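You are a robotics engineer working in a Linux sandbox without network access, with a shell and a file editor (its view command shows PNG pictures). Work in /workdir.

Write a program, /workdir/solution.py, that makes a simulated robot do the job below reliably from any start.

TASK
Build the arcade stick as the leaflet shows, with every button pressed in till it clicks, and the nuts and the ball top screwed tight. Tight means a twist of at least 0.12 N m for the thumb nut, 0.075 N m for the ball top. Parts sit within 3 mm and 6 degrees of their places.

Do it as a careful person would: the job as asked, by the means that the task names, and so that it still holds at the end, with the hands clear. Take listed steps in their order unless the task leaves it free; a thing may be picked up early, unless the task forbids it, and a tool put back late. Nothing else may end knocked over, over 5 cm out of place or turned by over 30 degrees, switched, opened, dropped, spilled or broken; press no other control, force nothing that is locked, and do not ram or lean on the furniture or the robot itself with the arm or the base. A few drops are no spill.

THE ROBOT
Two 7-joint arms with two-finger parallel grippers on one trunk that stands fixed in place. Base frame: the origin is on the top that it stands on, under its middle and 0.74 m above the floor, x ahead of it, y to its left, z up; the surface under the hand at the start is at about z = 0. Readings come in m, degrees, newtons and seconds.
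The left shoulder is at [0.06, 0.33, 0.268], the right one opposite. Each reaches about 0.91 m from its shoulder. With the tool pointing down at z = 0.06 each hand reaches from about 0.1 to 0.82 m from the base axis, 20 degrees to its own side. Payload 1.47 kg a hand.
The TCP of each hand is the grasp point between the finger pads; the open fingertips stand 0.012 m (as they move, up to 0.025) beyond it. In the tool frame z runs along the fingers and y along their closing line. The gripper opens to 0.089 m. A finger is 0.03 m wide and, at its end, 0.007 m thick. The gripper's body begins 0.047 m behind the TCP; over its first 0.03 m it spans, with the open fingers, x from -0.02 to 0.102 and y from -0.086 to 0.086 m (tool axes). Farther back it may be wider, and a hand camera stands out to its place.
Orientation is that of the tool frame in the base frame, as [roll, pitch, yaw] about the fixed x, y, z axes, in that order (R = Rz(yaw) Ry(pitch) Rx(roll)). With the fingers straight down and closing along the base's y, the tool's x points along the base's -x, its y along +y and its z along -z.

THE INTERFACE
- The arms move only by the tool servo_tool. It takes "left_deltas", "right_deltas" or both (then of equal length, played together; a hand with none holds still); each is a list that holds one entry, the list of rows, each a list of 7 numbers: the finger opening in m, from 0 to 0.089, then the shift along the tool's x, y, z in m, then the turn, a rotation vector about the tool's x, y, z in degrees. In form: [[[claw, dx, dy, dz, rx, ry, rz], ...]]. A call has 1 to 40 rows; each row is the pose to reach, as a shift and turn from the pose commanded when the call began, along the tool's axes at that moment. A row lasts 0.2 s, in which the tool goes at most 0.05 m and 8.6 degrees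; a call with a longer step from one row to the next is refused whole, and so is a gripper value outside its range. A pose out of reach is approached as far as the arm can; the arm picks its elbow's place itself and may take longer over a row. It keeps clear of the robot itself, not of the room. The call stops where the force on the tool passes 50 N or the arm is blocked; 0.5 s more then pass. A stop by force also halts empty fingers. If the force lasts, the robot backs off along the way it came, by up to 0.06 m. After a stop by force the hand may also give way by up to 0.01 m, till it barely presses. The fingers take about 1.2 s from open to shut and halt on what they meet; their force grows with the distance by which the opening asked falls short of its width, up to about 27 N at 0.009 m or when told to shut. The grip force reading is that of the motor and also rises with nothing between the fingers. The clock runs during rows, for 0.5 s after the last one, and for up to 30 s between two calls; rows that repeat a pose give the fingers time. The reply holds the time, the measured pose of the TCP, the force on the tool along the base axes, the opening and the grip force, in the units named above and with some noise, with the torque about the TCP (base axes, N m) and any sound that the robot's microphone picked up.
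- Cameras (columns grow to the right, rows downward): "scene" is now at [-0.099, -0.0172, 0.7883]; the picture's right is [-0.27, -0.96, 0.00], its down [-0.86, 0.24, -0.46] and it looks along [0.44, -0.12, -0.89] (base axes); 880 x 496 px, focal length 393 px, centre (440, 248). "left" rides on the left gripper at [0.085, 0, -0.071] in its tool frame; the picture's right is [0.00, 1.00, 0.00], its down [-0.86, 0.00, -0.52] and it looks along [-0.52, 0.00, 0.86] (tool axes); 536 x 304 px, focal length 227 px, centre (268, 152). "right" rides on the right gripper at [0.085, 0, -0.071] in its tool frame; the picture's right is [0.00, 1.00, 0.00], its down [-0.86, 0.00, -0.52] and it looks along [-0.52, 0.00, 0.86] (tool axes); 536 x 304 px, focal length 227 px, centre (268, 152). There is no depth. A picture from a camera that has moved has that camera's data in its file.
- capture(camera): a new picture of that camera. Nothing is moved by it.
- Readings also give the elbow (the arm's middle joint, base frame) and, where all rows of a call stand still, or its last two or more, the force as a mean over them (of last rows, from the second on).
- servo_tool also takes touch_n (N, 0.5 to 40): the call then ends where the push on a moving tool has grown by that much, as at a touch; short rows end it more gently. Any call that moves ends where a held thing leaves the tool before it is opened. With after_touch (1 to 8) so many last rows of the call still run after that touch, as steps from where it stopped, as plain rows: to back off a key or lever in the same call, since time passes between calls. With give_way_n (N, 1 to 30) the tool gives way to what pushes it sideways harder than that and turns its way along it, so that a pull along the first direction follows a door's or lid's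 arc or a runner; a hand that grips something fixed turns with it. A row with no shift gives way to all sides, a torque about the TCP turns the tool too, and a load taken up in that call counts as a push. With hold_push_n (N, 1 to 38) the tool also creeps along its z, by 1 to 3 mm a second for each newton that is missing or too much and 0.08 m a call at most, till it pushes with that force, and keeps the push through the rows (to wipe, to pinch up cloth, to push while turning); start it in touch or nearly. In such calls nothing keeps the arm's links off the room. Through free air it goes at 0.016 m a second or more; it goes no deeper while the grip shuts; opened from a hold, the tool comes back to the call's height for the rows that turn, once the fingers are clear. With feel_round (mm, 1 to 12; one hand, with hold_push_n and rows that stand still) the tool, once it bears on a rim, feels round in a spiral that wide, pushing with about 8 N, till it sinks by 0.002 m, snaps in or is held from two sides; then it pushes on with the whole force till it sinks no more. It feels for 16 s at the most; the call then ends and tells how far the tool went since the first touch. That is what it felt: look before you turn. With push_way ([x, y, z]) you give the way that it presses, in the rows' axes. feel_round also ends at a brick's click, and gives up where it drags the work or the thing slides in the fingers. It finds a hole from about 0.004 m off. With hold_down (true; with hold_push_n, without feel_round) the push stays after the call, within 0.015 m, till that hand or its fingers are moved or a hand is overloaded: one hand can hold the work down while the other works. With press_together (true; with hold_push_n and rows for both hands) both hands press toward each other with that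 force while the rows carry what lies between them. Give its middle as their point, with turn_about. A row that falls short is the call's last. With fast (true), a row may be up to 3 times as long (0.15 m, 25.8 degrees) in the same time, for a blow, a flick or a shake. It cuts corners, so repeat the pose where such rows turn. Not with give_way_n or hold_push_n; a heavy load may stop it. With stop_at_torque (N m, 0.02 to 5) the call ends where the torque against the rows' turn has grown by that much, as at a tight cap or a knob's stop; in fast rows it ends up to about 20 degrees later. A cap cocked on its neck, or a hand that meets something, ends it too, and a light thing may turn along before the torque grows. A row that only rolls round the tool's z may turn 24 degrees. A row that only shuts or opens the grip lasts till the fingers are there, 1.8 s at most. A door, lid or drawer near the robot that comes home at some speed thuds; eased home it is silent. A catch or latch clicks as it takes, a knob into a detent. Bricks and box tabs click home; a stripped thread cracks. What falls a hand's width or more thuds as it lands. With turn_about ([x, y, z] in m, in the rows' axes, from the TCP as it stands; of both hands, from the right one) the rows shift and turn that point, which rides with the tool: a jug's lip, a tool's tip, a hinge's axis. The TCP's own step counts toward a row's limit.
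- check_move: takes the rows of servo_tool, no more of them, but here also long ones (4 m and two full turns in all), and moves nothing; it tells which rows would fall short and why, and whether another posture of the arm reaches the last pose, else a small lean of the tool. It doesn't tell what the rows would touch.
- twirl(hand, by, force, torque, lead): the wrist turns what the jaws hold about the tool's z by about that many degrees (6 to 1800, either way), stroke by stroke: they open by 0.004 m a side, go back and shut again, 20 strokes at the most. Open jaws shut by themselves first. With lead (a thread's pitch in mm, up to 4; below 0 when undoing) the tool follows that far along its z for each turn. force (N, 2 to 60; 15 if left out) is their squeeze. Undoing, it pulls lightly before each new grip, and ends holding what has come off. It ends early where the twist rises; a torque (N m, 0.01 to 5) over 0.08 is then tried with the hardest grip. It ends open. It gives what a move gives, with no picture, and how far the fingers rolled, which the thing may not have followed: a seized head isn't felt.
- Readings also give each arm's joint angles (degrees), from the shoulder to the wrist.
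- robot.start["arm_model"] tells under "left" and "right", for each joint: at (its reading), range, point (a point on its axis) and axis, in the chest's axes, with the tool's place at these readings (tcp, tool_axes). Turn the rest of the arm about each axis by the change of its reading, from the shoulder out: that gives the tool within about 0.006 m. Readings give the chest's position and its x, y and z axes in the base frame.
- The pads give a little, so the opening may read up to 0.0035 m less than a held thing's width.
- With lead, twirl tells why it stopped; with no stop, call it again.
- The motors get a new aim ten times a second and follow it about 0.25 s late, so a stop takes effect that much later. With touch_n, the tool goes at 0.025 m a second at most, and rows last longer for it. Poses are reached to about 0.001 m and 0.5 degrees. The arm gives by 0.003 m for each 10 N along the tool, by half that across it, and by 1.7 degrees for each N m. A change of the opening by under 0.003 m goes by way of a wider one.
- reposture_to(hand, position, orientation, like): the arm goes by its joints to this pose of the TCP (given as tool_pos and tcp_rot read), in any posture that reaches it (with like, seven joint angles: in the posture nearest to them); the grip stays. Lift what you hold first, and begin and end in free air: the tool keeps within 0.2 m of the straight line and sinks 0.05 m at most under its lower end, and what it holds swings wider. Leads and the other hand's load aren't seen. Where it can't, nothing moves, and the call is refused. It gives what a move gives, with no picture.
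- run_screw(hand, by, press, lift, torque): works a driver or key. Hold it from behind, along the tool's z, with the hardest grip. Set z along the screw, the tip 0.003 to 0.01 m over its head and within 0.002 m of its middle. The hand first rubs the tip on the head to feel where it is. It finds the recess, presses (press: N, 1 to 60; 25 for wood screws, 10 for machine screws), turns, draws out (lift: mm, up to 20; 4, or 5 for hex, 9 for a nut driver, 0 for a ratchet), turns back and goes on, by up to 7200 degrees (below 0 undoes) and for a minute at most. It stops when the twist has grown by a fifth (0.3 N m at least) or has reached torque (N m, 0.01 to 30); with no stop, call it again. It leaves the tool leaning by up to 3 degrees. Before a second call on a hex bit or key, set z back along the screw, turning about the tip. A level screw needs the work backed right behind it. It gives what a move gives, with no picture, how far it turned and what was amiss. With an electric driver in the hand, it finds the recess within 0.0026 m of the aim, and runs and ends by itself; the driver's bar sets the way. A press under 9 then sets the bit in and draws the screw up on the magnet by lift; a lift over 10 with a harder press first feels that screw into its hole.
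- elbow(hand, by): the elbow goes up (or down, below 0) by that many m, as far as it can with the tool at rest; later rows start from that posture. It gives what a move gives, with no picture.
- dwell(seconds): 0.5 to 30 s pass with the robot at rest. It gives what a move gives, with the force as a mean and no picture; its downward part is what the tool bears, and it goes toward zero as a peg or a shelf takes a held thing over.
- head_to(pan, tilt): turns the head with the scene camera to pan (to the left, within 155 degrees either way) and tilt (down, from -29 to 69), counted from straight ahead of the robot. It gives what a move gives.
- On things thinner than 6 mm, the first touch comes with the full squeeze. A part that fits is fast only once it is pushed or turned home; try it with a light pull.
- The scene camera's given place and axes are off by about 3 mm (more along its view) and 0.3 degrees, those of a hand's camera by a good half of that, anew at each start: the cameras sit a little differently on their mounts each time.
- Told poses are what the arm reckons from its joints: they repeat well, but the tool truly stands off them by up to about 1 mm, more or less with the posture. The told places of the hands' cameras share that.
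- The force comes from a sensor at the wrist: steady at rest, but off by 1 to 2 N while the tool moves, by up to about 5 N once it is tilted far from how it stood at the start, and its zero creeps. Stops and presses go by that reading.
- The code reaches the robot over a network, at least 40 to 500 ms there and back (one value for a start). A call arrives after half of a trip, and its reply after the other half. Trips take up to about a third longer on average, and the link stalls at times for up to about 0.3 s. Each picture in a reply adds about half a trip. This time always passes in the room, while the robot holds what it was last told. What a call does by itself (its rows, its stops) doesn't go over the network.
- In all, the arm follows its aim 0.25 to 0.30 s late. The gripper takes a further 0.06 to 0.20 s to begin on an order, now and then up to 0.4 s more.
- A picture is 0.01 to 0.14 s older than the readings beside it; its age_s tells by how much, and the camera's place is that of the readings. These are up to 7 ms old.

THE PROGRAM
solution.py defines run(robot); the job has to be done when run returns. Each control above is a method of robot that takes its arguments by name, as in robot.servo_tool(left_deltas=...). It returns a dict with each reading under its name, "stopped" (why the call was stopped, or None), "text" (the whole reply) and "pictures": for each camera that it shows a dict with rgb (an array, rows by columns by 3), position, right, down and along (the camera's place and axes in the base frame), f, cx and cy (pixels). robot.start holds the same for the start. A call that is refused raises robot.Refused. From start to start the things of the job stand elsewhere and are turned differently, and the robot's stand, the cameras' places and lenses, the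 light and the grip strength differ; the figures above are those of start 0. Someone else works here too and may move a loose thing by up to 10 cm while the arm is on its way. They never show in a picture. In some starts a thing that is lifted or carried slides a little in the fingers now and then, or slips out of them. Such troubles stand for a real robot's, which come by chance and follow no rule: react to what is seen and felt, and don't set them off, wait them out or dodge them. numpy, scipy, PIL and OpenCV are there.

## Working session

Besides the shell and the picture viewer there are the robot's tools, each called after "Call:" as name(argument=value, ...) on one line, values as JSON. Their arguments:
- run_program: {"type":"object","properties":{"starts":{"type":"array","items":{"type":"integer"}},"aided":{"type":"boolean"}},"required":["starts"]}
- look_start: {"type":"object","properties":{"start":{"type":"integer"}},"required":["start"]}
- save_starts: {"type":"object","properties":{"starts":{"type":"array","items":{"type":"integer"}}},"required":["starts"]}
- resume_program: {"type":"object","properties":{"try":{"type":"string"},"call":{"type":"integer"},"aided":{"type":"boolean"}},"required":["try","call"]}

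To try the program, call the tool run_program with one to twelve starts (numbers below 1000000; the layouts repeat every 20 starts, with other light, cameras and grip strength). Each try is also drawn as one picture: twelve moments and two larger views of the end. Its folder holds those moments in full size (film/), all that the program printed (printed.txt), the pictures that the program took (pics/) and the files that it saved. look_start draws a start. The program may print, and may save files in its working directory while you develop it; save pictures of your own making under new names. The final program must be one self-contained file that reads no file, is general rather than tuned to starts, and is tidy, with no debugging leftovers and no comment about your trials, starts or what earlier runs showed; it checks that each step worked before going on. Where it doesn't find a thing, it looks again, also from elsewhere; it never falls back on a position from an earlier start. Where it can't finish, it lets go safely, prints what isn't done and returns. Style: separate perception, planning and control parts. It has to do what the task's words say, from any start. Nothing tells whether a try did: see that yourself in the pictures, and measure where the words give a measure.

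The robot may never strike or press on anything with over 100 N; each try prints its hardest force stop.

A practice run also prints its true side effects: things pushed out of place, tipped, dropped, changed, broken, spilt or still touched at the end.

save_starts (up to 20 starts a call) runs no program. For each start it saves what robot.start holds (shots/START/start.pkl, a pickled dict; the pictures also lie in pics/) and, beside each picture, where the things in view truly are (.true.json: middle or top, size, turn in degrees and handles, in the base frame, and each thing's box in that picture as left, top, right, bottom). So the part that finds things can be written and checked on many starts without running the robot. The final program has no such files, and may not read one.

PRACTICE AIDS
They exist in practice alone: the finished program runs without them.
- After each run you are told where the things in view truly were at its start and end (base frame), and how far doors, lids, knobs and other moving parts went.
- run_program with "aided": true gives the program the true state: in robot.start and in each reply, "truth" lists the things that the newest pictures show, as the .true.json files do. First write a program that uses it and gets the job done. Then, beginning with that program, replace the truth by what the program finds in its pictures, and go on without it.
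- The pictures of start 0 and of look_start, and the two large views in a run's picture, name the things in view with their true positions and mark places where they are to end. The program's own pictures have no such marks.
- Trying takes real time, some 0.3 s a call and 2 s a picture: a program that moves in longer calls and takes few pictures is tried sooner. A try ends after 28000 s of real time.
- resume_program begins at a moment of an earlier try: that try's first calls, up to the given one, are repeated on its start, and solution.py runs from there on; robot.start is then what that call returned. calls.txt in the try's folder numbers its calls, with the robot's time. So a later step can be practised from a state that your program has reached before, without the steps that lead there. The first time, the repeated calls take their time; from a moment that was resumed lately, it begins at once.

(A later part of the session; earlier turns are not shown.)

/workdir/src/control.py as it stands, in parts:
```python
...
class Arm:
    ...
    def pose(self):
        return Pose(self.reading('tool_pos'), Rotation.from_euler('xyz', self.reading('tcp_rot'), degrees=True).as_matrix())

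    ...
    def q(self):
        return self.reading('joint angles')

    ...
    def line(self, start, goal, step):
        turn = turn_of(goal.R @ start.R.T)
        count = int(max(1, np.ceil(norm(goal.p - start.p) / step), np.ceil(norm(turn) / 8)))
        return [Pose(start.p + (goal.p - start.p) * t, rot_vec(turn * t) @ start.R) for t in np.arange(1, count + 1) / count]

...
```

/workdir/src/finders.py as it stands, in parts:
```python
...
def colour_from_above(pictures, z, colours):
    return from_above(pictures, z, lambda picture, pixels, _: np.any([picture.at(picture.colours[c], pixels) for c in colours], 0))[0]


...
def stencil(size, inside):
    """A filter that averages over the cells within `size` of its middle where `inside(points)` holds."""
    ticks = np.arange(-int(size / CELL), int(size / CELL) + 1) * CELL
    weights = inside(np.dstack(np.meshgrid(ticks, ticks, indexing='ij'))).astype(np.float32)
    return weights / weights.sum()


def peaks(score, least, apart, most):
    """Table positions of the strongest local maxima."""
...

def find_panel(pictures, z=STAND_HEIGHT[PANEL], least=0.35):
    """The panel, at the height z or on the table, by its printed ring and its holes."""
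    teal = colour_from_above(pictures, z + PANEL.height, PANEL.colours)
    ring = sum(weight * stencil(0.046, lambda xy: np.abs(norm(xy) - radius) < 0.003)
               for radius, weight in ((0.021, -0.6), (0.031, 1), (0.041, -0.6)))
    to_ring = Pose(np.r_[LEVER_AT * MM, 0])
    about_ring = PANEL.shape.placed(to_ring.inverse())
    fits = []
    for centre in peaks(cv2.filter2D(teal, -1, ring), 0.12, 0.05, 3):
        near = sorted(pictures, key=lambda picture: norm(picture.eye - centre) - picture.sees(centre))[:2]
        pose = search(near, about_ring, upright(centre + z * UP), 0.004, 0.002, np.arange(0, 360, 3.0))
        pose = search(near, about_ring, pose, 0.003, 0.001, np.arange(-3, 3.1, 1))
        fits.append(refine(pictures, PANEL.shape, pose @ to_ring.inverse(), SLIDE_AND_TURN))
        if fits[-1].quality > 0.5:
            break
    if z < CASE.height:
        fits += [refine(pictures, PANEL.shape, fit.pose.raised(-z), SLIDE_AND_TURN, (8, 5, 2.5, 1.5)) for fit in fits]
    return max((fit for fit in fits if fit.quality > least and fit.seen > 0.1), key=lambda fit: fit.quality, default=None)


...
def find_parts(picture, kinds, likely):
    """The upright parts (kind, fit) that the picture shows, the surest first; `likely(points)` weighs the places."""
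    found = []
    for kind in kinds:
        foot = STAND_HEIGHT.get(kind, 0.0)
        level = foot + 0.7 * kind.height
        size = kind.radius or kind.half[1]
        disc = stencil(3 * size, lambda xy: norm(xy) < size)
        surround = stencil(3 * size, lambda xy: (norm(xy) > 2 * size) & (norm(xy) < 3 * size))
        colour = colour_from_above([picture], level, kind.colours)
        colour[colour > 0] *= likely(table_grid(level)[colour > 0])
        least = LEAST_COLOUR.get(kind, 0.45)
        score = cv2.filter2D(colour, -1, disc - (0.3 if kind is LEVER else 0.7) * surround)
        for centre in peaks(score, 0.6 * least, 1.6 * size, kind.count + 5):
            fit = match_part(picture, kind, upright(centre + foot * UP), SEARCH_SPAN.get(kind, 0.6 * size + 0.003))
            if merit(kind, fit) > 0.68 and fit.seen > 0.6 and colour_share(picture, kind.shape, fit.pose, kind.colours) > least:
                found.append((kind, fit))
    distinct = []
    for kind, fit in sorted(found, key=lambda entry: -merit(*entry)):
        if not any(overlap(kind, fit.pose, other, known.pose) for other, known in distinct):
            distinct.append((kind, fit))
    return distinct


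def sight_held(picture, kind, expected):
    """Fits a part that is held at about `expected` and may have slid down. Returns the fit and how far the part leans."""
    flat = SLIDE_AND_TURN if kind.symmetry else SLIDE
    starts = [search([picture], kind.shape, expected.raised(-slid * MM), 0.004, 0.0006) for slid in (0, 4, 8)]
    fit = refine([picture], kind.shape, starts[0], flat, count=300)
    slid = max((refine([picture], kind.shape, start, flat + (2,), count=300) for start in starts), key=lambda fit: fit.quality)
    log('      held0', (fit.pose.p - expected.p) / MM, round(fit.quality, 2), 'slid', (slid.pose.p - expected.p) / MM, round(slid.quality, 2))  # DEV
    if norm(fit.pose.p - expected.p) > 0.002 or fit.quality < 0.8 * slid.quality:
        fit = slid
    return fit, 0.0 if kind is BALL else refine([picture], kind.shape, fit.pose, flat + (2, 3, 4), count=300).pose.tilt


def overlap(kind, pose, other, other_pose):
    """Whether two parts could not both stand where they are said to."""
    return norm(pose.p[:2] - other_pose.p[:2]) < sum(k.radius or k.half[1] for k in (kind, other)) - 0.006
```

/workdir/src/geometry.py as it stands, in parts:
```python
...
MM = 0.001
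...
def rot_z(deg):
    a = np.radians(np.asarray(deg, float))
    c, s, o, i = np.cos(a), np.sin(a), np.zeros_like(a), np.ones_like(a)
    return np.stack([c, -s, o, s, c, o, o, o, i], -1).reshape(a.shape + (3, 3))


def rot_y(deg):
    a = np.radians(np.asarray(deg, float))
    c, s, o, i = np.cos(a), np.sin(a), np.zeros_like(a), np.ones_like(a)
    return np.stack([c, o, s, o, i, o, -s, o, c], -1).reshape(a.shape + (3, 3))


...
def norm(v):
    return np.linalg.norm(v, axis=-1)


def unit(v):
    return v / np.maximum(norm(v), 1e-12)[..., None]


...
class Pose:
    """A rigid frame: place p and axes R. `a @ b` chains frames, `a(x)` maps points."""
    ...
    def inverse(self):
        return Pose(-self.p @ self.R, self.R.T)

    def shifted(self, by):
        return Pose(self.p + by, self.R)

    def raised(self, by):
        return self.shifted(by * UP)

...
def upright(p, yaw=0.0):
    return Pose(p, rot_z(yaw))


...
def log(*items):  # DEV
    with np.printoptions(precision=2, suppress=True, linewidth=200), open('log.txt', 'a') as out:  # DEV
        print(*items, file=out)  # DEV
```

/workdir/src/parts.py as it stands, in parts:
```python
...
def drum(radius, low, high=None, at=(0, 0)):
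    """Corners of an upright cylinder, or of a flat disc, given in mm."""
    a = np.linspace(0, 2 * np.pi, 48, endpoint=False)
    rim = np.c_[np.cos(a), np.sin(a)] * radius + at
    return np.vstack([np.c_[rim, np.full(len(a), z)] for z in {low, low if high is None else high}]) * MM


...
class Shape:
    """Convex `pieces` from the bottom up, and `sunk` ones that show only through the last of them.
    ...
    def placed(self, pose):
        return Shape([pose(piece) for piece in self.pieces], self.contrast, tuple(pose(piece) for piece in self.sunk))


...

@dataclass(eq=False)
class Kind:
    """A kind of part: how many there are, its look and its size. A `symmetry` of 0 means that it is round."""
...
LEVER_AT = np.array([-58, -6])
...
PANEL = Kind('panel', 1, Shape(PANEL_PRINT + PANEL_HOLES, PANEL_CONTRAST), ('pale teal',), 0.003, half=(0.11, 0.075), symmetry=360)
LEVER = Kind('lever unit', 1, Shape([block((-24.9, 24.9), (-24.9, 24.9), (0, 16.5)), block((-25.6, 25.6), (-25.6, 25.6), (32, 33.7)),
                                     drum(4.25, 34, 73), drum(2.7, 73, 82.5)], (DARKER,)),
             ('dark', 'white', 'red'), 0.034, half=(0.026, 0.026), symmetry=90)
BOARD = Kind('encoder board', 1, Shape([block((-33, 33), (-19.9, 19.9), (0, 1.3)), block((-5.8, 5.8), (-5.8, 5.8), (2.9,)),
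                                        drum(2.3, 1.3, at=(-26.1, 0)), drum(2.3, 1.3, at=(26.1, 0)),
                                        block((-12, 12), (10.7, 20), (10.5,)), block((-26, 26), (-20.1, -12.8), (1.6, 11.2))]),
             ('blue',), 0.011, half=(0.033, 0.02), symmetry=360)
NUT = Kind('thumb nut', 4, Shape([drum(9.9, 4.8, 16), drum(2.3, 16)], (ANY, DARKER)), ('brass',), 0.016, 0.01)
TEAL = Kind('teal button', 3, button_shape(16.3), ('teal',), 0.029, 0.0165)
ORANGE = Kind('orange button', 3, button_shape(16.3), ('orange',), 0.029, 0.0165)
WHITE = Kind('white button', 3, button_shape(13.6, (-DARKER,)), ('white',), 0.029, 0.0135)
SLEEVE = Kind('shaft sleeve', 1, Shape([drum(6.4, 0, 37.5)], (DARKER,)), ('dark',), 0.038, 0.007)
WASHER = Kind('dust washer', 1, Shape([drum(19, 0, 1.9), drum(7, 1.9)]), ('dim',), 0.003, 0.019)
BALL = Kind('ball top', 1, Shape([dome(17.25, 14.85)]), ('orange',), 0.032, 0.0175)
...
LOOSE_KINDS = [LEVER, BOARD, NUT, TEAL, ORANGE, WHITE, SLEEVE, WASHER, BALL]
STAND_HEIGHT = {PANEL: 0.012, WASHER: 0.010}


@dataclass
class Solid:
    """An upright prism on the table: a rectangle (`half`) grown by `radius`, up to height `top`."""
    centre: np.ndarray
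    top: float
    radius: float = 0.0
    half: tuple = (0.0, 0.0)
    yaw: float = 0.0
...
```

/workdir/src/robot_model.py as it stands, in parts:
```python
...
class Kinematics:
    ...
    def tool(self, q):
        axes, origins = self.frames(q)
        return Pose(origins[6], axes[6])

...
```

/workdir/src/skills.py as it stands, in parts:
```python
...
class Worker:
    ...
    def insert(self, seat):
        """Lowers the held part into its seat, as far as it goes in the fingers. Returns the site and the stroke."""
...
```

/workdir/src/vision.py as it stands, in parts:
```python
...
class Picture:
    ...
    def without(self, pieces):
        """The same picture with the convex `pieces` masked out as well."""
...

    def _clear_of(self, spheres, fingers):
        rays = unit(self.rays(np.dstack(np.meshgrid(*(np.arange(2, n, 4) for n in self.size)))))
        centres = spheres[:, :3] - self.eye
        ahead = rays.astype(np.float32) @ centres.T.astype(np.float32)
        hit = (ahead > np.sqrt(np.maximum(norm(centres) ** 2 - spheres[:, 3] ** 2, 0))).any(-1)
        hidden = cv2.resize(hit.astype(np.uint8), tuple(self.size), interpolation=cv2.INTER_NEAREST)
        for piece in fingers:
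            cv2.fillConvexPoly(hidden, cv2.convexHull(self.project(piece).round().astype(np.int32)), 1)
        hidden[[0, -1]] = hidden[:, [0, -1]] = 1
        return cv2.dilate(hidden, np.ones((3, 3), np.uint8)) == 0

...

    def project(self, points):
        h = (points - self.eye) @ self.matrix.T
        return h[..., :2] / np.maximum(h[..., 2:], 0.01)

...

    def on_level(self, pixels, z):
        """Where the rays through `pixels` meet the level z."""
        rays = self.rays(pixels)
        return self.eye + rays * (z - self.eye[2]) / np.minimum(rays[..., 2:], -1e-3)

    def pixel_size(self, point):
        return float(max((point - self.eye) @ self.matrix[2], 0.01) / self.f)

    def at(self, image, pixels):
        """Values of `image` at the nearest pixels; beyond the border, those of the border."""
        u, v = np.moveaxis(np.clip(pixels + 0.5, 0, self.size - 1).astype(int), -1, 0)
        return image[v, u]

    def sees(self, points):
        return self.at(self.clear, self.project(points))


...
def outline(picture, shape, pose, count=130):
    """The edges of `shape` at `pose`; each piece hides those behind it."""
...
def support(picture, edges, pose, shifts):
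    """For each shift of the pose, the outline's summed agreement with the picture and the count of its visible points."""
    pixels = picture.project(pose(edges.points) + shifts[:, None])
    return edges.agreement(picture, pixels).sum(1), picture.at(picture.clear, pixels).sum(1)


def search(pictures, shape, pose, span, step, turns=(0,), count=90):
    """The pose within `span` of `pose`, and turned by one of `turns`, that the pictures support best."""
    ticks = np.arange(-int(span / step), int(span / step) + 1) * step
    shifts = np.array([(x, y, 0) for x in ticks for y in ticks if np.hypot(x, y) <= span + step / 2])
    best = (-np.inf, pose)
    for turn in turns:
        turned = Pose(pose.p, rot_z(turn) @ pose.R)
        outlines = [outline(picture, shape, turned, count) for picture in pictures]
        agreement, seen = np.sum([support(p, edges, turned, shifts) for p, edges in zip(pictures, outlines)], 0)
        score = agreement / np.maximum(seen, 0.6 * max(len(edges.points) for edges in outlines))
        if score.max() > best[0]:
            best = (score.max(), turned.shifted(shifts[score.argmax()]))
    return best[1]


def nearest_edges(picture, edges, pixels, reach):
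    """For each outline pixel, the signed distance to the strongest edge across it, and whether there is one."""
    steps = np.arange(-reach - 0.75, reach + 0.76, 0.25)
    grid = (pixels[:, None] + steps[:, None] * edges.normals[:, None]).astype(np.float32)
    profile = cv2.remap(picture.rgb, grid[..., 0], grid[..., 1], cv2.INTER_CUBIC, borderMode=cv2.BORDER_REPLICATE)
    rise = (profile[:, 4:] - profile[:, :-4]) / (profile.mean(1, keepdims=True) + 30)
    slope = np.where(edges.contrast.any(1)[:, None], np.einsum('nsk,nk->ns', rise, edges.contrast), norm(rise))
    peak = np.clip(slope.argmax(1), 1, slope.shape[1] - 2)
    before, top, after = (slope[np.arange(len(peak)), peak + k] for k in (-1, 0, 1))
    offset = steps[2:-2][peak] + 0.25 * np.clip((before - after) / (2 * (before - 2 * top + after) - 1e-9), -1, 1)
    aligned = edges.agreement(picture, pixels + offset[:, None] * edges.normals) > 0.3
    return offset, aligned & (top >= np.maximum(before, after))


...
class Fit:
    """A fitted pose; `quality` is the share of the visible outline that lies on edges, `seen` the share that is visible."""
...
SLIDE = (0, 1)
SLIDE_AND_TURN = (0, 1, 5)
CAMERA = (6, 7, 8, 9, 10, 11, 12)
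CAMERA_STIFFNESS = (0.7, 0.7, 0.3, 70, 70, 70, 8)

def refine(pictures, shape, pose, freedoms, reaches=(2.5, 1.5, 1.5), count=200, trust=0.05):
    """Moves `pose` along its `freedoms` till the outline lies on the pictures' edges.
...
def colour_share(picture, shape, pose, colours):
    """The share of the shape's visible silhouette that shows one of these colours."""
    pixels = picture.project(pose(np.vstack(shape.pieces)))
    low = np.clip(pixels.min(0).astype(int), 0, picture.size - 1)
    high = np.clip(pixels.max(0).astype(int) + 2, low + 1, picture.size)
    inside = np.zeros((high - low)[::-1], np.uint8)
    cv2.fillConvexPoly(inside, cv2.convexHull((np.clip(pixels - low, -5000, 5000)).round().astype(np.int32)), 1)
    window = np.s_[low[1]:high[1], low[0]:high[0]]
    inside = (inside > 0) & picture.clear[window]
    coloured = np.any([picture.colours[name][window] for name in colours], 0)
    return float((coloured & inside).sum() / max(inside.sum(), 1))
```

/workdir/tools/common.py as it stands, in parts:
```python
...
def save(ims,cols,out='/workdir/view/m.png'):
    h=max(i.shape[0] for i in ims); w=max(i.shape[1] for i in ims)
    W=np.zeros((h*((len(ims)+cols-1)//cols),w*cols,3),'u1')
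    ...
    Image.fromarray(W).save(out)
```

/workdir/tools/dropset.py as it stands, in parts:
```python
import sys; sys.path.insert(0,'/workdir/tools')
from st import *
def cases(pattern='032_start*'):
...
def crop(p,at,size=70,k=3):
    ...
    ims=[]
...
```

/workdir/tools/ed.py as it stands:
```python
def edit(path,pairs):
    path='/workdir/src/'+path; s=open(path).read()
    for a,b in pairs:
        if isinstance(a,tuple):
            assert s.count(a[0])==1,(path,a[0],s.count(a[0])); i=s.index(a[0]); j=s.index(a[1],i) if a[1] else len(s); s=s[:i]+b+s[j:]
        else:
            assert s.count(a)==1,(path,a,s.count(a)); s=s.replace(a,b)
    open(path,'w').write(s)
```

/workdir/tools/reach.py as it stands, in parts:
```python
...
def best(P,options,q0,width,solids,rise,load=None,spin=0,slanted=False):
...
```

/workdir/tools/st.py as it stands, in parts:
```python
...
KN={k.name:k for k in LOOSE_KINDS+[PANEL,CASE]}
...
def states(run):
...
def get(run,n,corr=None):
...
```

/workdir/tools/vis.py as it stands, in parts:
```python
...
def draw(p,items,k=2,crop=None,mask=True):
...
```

```bash
cd /workdir && cp -r src /tmp/src_before_recovery && mkdir -p backup && cp -r src backup/src_0215
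python3 - <<'E'
import sys; sys.path.insert(0,'/workdir/tools')
from ed import edit
edit('parts.py',[
('''@dataclass(eq=False)
class Kind:''','''def button_all_round(flange):
    rim = np.vstack([drum(flange - 0.2, 21.3, 22.9), drum(flange - 0.8, 24.1)])
    return Shape([drum(flange - 3.8, 0), np.vstack([drum(flange - 3.8, 0), drum(flange - 2.1, 2.7, 21)]), rim, drum(flange - 3.9, 24.1, 27.3)])


@dataclass(eq=False)
class Kind:'''),
('''STAND_HEIGHT = {PANEL: 0.012, WASHER: 0.010}
''','''STAND_HEIGHT = {PANEL: 0.012, WASHER: 0.010}

ALL_ROUND = {kind: Shape(kind.shape.pieces) for kind in (PANEL, LEVER, BOARD, WASHER)} | {
    NUT: Shape([drum(2.3, 0), drum(6, 0, 4.8), *NUT.shape.pieces]), SLEEVE: Shape([drum(6.4, 0, 37.5)]),
    TEAL: button_all_round(16.3), ORANGE: button_all_round(16.3), WHITE: button_all_round(13.6), BALL: Shape(BALL.shape.pieces)}


def corners(kind, pose):
    return pose(np.vstack(ALL_ROUND[kind].pieces))
'''),
])
edit('vision.py',[
(('def search(','def nearest_edges'),'''def best_shift(pictures, shape, pose, shifts, count):
    """The score and the pose for that one of `shifts` which the pictures support best."""
    outlines = [outline(picture, shape, pose, count) for picture in pictures]
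    agreement, seen = np.sum([support(p, edges, pose, shifts) for p, edges in zip(pictures, outlines)], 0)
    score = agreement / np.maximum(seen, 0.6 * max(1, *(len(edges.points) for edges in outlines)))
    return score.max(), pose.shifted(shifts[score.argmax()])


def search(pictures, shape, pose, span, step, turns=(0,), count=90):
    """The pose within `span` of `pose`, and turned by one of `turns`, that the pictures support best."""
    ticks = np.arange(-int(span / step), int(span / step) + 1) * step
    shifts = np.array([(x, y, 0) for x in ticks for y in ticks if np.hypot(x, y) <= span + step / 2])
    tries = [best_shift(pictures, shape, Pose(pose.p, rot_z(turn) @ pose.R), shifts, count) for turn in turns]
    return max(tries, key=lambda entry: entry[0])[1]


'''),
('''SLIDE_AND_TURN = (0, 1, 5)
''','''SLIDE_AND_TURN = (0, 1, 5)
ANY_WAY = (0, 1, 2, 3, 4, 5)
'''),
('''    def _clear_of(self''','''    def softened(self):
        """The same picture with its edges spread, so that a rough guess already meets them."""
        soft = copy.copy(self)
        soft.edges = cv2.GaussianBlur(self.edges, (0, 0), 1.3)
        return soft

    def _clear_of(self'''),
('''    def project(self, points):''','''    def coloured(self, colours):
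        return np.any([self.colours[name] for name in colours], 0) & self.clear

    def project(self, points):'''),
('''    coloured = np.any([picture.colours[name][window] for name in colours], 0)
    return float((coloured & inside).sum()''','''    return float((picture.coloured(colours)[window] & inside).sum()'''),
(('    def on_level(','    def pixel_size'),''),
])
edit('finders.py',[
('''lambda picture, pixels, _: np.any([picture.at(picture.colours[c], pixels) for c in colours], 0))[0]''','''lambda picture, pixels, _: picture.at(picture.coloured(colours), pixels))[0]'''),
(('def find_panel(','    to_ring = Pose'),'''def colour_filter(kind):
    """A filter that answers to the patch of colour that a part makes from above; of the panel, that is the printed ring."""
    if kind is PANEL:
        return sum(weight * stencil(0.046, lambda xy: np.abs(norm(xy) - radius) < 0.003)
                   for radius, weight in ((0.021, -0.6), (0.031, 1), (0.041, -0.6)))
    size = kind.radius or kind.half[1]
    surround = stencil(3 * size, lambda xy: (norm(xy) > 2 * size) & (norm(xy) < 3 * size))
    return stencil(3 * size, lambda xy: norm(xy) < size) - (0.3 if kind is LEVER else 0.7) * surround


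def find_panel(pictures, z=STAND_HEIGHT[PANEL], least=0.35):
    """The panel, at the height z or on the table, by its printed ring and its holes."""
    teal = colour_from_above(pictures, z + PANEL.height, PANEL.colours)
'''),
('peaks(cv2.filter2D(teal, -1, ring), 0.12','peaks(cv2.filter2D(teal, -1, colour_filter(PANEL)), 0.12'),
('''        disc = stencil(3 * size, lambda xy: norm(xy) < size)
        surround = stencil(3 * size, lambda xy: (norm(xy) > 2 * size) & (norm(xy) < 3 * size))
''',''),
('''        score = cv2.filter2D(colour, -1, disc - (0.3 if kind is LEVER else 0.7) * surround)
        for centre in peaks(score, 0.6''','''        for centre in peaks(cv2.filter2D(colour, -1, colour_filter(kind)), 0.6'''),
(('def sight_held(',None),'''def sight_held(picture, kind, expected):
    """Fits a part that is held at about `expected` and may have slid down or swung in the fingers."""
    flat = SLIDE_AND_TURN if kind.symmetry else SLIDE
    starts = [search([picture], kind.shape, expected.raised(-slid * MM), 0.004, 0.0006) for slid in (0, 4, 8)]
    fit = refine([picture], kind.shape, starts[0], flat, count=300)
    slid = max((refine([picture], kind.shape, start, flat + (2,), count=300) for start in starts), key=lambda fit: fit.quality)
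    log('      held0', (fit.pose.p - expected.p) / MM, round(fit.quality, 2), 'slid', (slid.pose.p - expected.p) / MM, round(slid.quality, 2))  # DEV
    if norm(fit.pose.p - expected.p) > 0.002 or fit.quality < 0.8 * slid.quality:
        fit = slid
    swung = refine([picture], kind.shape, fit.pose, flat + (2, 3, 4), count=300)
    return swung if kind is not BALL and swung.pose.tilt > 5 and swung.quality > fit.quality else fit


def overlap(kind, pose, other, other_pose):
    """Whether two parts could not both stand where they are said to."""
    return norm(pose.p[:2] - other_pose.p[:2]) < sum(k.radius or k.half[1] for k in (kind, other)) - 0.006


# ============================================================================
# Perception: parts that have fallen and may lie any way
# ============================================================================

PATCH_MIDDLE = {PANEL: (*LEVER_AT, 3), LEVER: (0, 0, 20), BOARD: (0, 0, 1), BALL: (0, 0, 14.85)}
STANCE_TILTS = {PANEL: (0, 9, 18), SLEEVE: (0, 45, 90), WASHER: (0, 25), BALL: (0,)}


def stances(kind):
    """Orientations, spaced finely enough to start a fit from, in which a part may come to rest."""
    step, spin = (6, 45) if kind is PANEL else (15, 90)
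    for tilt in STANCE_TILTS.get(kind, (0, 45, 90, 135, 180)):
        headings, spins = (range(0, 360, step), range(0, kind.symmetry or 1, spin)) if tilt % 180 else (range(0, kind.symmetry or 1, step), [0])
        yield from (rot_z(heading) @ rot_y(tilt) @ rot_z(turn) for heading in headings for turn in spins)


def patch_middle(pictures, kind, near):
    """The point, at about `near`, where the pictures show the middle of a patch in the colours of this kind."""
    radius = min(np.hypot(kind.reach, kind.height / 2), 0.04) + 0.005
    for grown in (2, 1.5, 1, 1):
        across, eyes = [0.01 * np.eye(3)], [near]
        for picture in pictures:
            rays = unit(picture.rays(np.argwhere(picture.coloured(kind.colours))[:, ::-1]))
            rays = rays[norm(np.cross(rays, near - picture.eye)) < grown * radius]
            if len(rays):
                ray = unit(rays.mean(0))
                across.append(np.eye(3) - np.outer(ray, ray))
                eyes.append(picture.eye)
        near = np.linalg.solve(np.sum(across, 0), np.einsum('kij,kj->i', across, eyes))
    return near


def fit_fallen(pictures, kind, near):
    """The best fit, in any stance, of a part whose patch of colour lies at about `near`."""
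    to_middle = Pose(np.array(PATCH_MIDDLE.get(kind, (0, 0, kind.height / 2 / MM))) * MM)
    shape = ALL_ROUND[kind].placed(to_middle.inverse())
    middle, soft = patch_middle(pictures, kind, near), [picture.softened() for picture in pictures]
    ticks = np.linspace(-1, 1, 7) * min(0.3 * kind.reach, 0.009)
    shifts = np.array(list(itertools.product(ticks, ticks, ticks[1::2])))
    starts = sorted((best_shift(soft, shape, Pose(middle, R), shifts, 60) for R in stances(kind)), key=lambda entry: -entry[0])
    fits = [refine(pictures, shape, pose, ANY_WAY, (5, 3, 2, 1.5, 1.5)) for _, pose in starts[:8]]
    fit = max(fits, key=lambda fit: fit.quality)
    if kind is BALL:
        fit.pose.R = ball_stance(pictures, fit.pose.p)
    return Fit(fit.pose @ to_middle.inverse(), fit.quality, fit.seen)


def ball_stance(pictures, centre):
    """The ball's axes, from the dark spot that its threaded hole makes; upright if no picture shows that."""
    axes = rot_z(np.arange(0, 360, 4))[:, None] @ rot_y(np.arange(40, 181, 4))
    axes = axes.reshape(-1, 3, 3)
    spots = centre + np.vstack([(0, 0, -0.01485), drum(5.5, -14.85)[::8]]) @ np.swapaxes(axes, 1, 2)
    darkness = np.zeros(len(axes))
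    for picture in pictures:
        red = picture.at(picture.rgb[..., 0], picture.project(spots))
        facing = np.sum(unit(spots[:, 0] - picture.eye) * axes[..., 2], 1) > 0.3
        darkness += facing * picture.sees(spots).all(1) * np.maximum(1 - red[:, 0] / red[:, 1:].min(1), 0)
    return axes[darkness.argmax()] if darkness.max() > 0.2 else np.eye(3)
'''),
])
E
```

```text
(no output)
```

```bash
cd /workdir && cat > tools/fallen_bench.py <<'E'
from dropset import *
ims=[]
for run,r in cases():
    t=r['truth']
    if not t: continue
    kind=KN[r['kind']]; ps=[get(run,n) for n in r['calls'] if n]
    c=np.array(t['centre'])
    ps=[p.without([corners(q.kind,q.pose) for q in p.scene.loose if norm(q.pose.p[:2]-c[:2])>.015]) for p in ps]
    t0=time.time(); fit=fit_fallen(ps,kind,c+(.005,-.004,.003)); dt=time.time()-t0
    one=fit_fallen(ps[:1],kind,c+(.005,-.004,.003))
    mid=corners(kind,fit.pose); mid=(mid.min(0)+mid.max(0))/2
    print(f"{r['kind']:14s} true tilt {t['tilt']:3d} fit {fit.pose.tilt:5.1f} q {fit.quality:.2f} seen {fit.seen:.2f} err",(mid-c)/MM,f"low {corners(kind,fit.pose)[:,2].min()/MM:.1f} {dt:.1f}s | one: {one.pose.tilt:5.1f} q {one.quality:.2f} seen {one.seen:.2f}")
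    K=copy.copy(kind); K.shape=ALL_ROUND[kind]
    for p in ps[-1:]: ims.append(draw(p,[(K,fit.pose,'')],k=4,crop=256 ))
while len(ims)%6: ims.append(ims[0]*0)
save(ims,6)
E
python3 tools/fallen_bench.py
```

```text
thumb nut      true tilt   0 fit   2.4 q 0.76 seen 1.00 err [0.36 0.36 1.01] low 0.7 0.3s | one:   0.1 q 0.92 seen 1.00
teal button    true tilt  84 fit  84.9 q 0.65 seen 1.00 err [-1.14  0.75 -0.1 ] low -0.2 0.3s | one:  86.3 q 0.68 seen 1.00
shaft sleeve   true tilt  90 fit  82.0 q 0.75 seen 0.65 err [-3.56  0.66  9.75] low 7.8 0.2s | one:  45.0 q 0.44 seen 0.18
white button   true tilt  84 fit  95.3 q 0.61 seen 0.97 err [ 0.23  0.23 -0.31] low -0.7 0.3s | one:  98.8 q 0.60 seen 0.92
thumb nut      true tilt   0 fit   1.5 q 0.90 seen 1.00 err [ 1.02  0.31 -0.7 ] low -0.9 0.3s | one:   0.1 q 0.96 seen 1.00
orange button  true tilt  84 fit  89.1 q 0.62 seen 1.00 err [ 0.45 -1.11 -1.34] low -1.4 0.2s | one:  89.1 q 0.62 seen 1.00
dust washer    true tilt   0 fit  13.0 q 0.79 seen 0.74 err [ 0.13 -0.85  1.29] low -2.9 0.2s | one:  24.7 q 0.98 seen 0.42
encoder board  true tilt  90 fit 132.1 q 0.33 seen 0.97 err [ 8.3  32.34 90.81] low 91.6 1.1s | one:  87.4 q 0.49 seen 1.00
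lever unit     true tilt   0 fit 174.8 q 0.67 seen 0.85 err [ -1.62  -0.49 -35.1 ] low -35.9 0.3s | one:   2.1 q 0.80 seen 0.67
teal button    true tilt   0 fit   7.3 q 0.48 seen 0.40 err [-10.68  -7.95 -24.55] low -25.7 0.3s | one: 135.4 q 0.52 seen 0.16
orange button  true tilt 180 fit  47.6 q 0.41 seen 0.58 err [21.44  6.89 51.09] low 46.6 0.3s | one: 135.4 q 0.47 seen 0.49
thumb nut      true tilt   0 fit   4.9 q 0.52 seen 1.00 err [ -0.11  -0.83 -14.95] low -15.6 0.3s | one:   0.1 q 0.93 seen 1.00
teal button    true tilt  84 fit  90.9 q 0.66 seen 0.50 err [ 2.26 -1.56  3.16] low 3.0 0.3s | one:  90.0 q 0.00 seen 0.00
shaft sleeve   true tilt   0 fit   1.7 q 0.80 seen 1.00 err [ 0.48 -0.02 -3.12] low -3.0 0.2s | one:  41.0 q 0.77 seen 1.00
white button   true tilt  84 fit  83.6 q 0.73 seen 0.64 err [ 1.11 -0.92  0.76] low 0.3 0.3s | one:  87.4 q 0.71 seen 0.55
thumb nut      true tilt   0 fit   2.6 q 0.87 seen 1.00 err [ 1.29  0.6  -0.43] low -0.8 0.3s | one:   0.1 q 0.91 seen 1.00
orange button  true tilt  84 fit  85.6 q 0.66 seen 1.00 err [-0.67 -0.44 -0.43] low -0.5 0.3s | one:  87.5 q 0.64 seen 1.00
encoder board  true tilt   0 fit   1.3 q 0.78 seen 0.90 err [ 0.89  0.17 -1.58] low -1.8 1.1s | one: 179.6 q 0.82 seen 0.72
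lever unit     true tilt   0 fit  45.9 q 0.27 seen 0.67 err [ 30.2  -23.84 117.84] low 121.2 0.4s | one:   1.4 q 0.80 seen 0.81
thumb nut      true tilt  90 fit  44.7 q 0.50 seen 1.00 err [ 0.76 -1.36 -6.83] low -9.1 0.3s | one:  45.0 q 0.54 seen 1.00
teal button    true tilt 180 fit 179.4 q 0.62 seen 1.00 err [0.91 0.06 0.8 ] low 1.0 0.3s | one: 178.5 q 0.66 seen 1.00
white button   true tilt   0 fit   2.2 q 0.79 seen 1.00 err [0.52 0.35 1.32] low 1.3 0.3s | one:   0.9 q 0.86 seen 1.00
```

View /workdir/view/m.png

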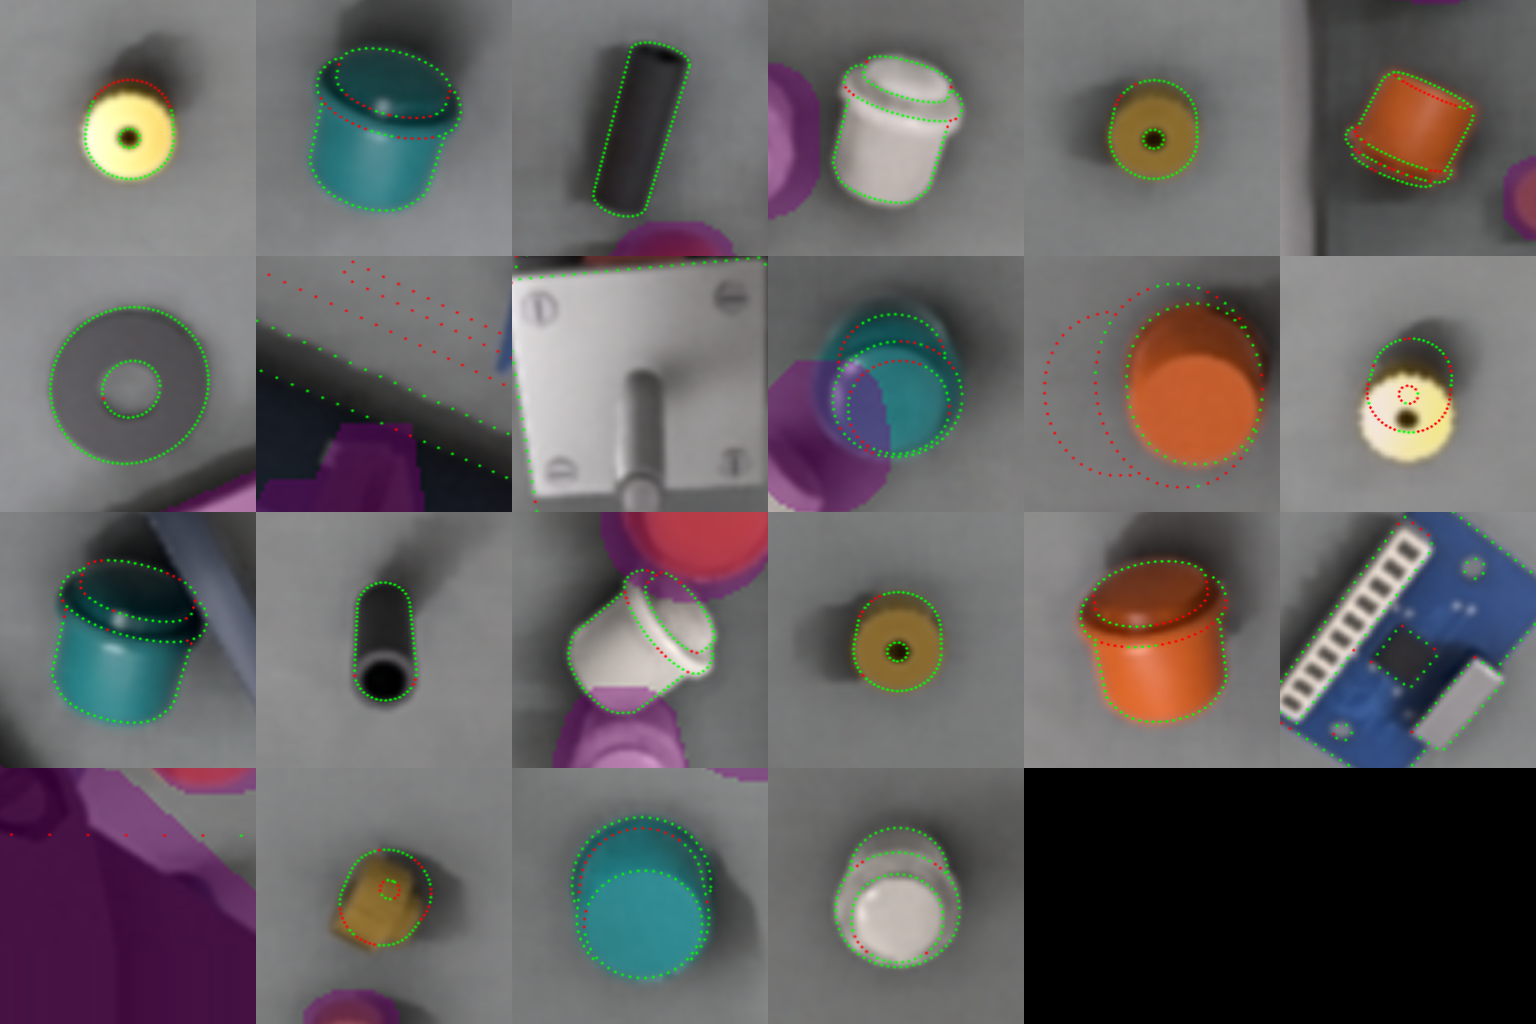

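```bash
cd /workdir && cat > /tmp/a.py <<'E'
import sys; sys.path.insert(0,'/workdir/tools')
from dropset import *
ims=[]
for run in ('031_start65','031_start75'):
    S=states(run); best=[]
    for n in sorted(S):
        if len(S[n]['stands'])>=1:
            st=S[n]['stands'][0]; tool=np.array(S[n]['reply']['right_tool_pos'])
            best.append((norm(tool[:2]-st['centre'][:2]),n))
    for d,n in sorted(best)[:2]:
        p=get(run,n); st=p.scene.stands[0]; pose=upright(st.centre*(1,1,0),st.yaw)
        u,v=np.meshgrid(np.arange(-130,130,.5),np.arange(95,-95,-.5)); pts=pose(np.dstack([u,v,u*0+12])*MM)
        uv=p.project(pts).astype('f4'); im=cv2.remap(np.clip(p.rgb*1.2,0,255).astype('u1'),uv[...,0],uv[...,1],cv2.INTER_CUBIC)
        for g in range(-100,101,50): cv2.line(im,(int((g+130)*2),0),(int((g+130)*2),8),(255,0,0)); cv2.line(im,(0,int((95-g)*2)),(8,int((95-g)*2)),(255,0,0))
        ims.append(im); print(run,n,d)
for run,r in cases():
    if r['kind']=='thumb nut' and r['truth']['tilt']==90:
        for n in r['calls']:
            p=get(run,n); im=np.zeros_like(ims[0]); im[:380,:380]=crop(p,r['truth']['centre'],38,10); ims.append(im); print(p.pixel_size(np.array(r['truth']['centre']))/MM)
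save(ims,3)
E
python3 /tmp/a.py
```

```text
031_start65 319 0.12173857780505179
031_start65 290 0.12303283761125727
031_start75 234 0.11803394140648174
031_start75 290 0.11817071327514818
1.271093068005797
0.9232510476650471
```

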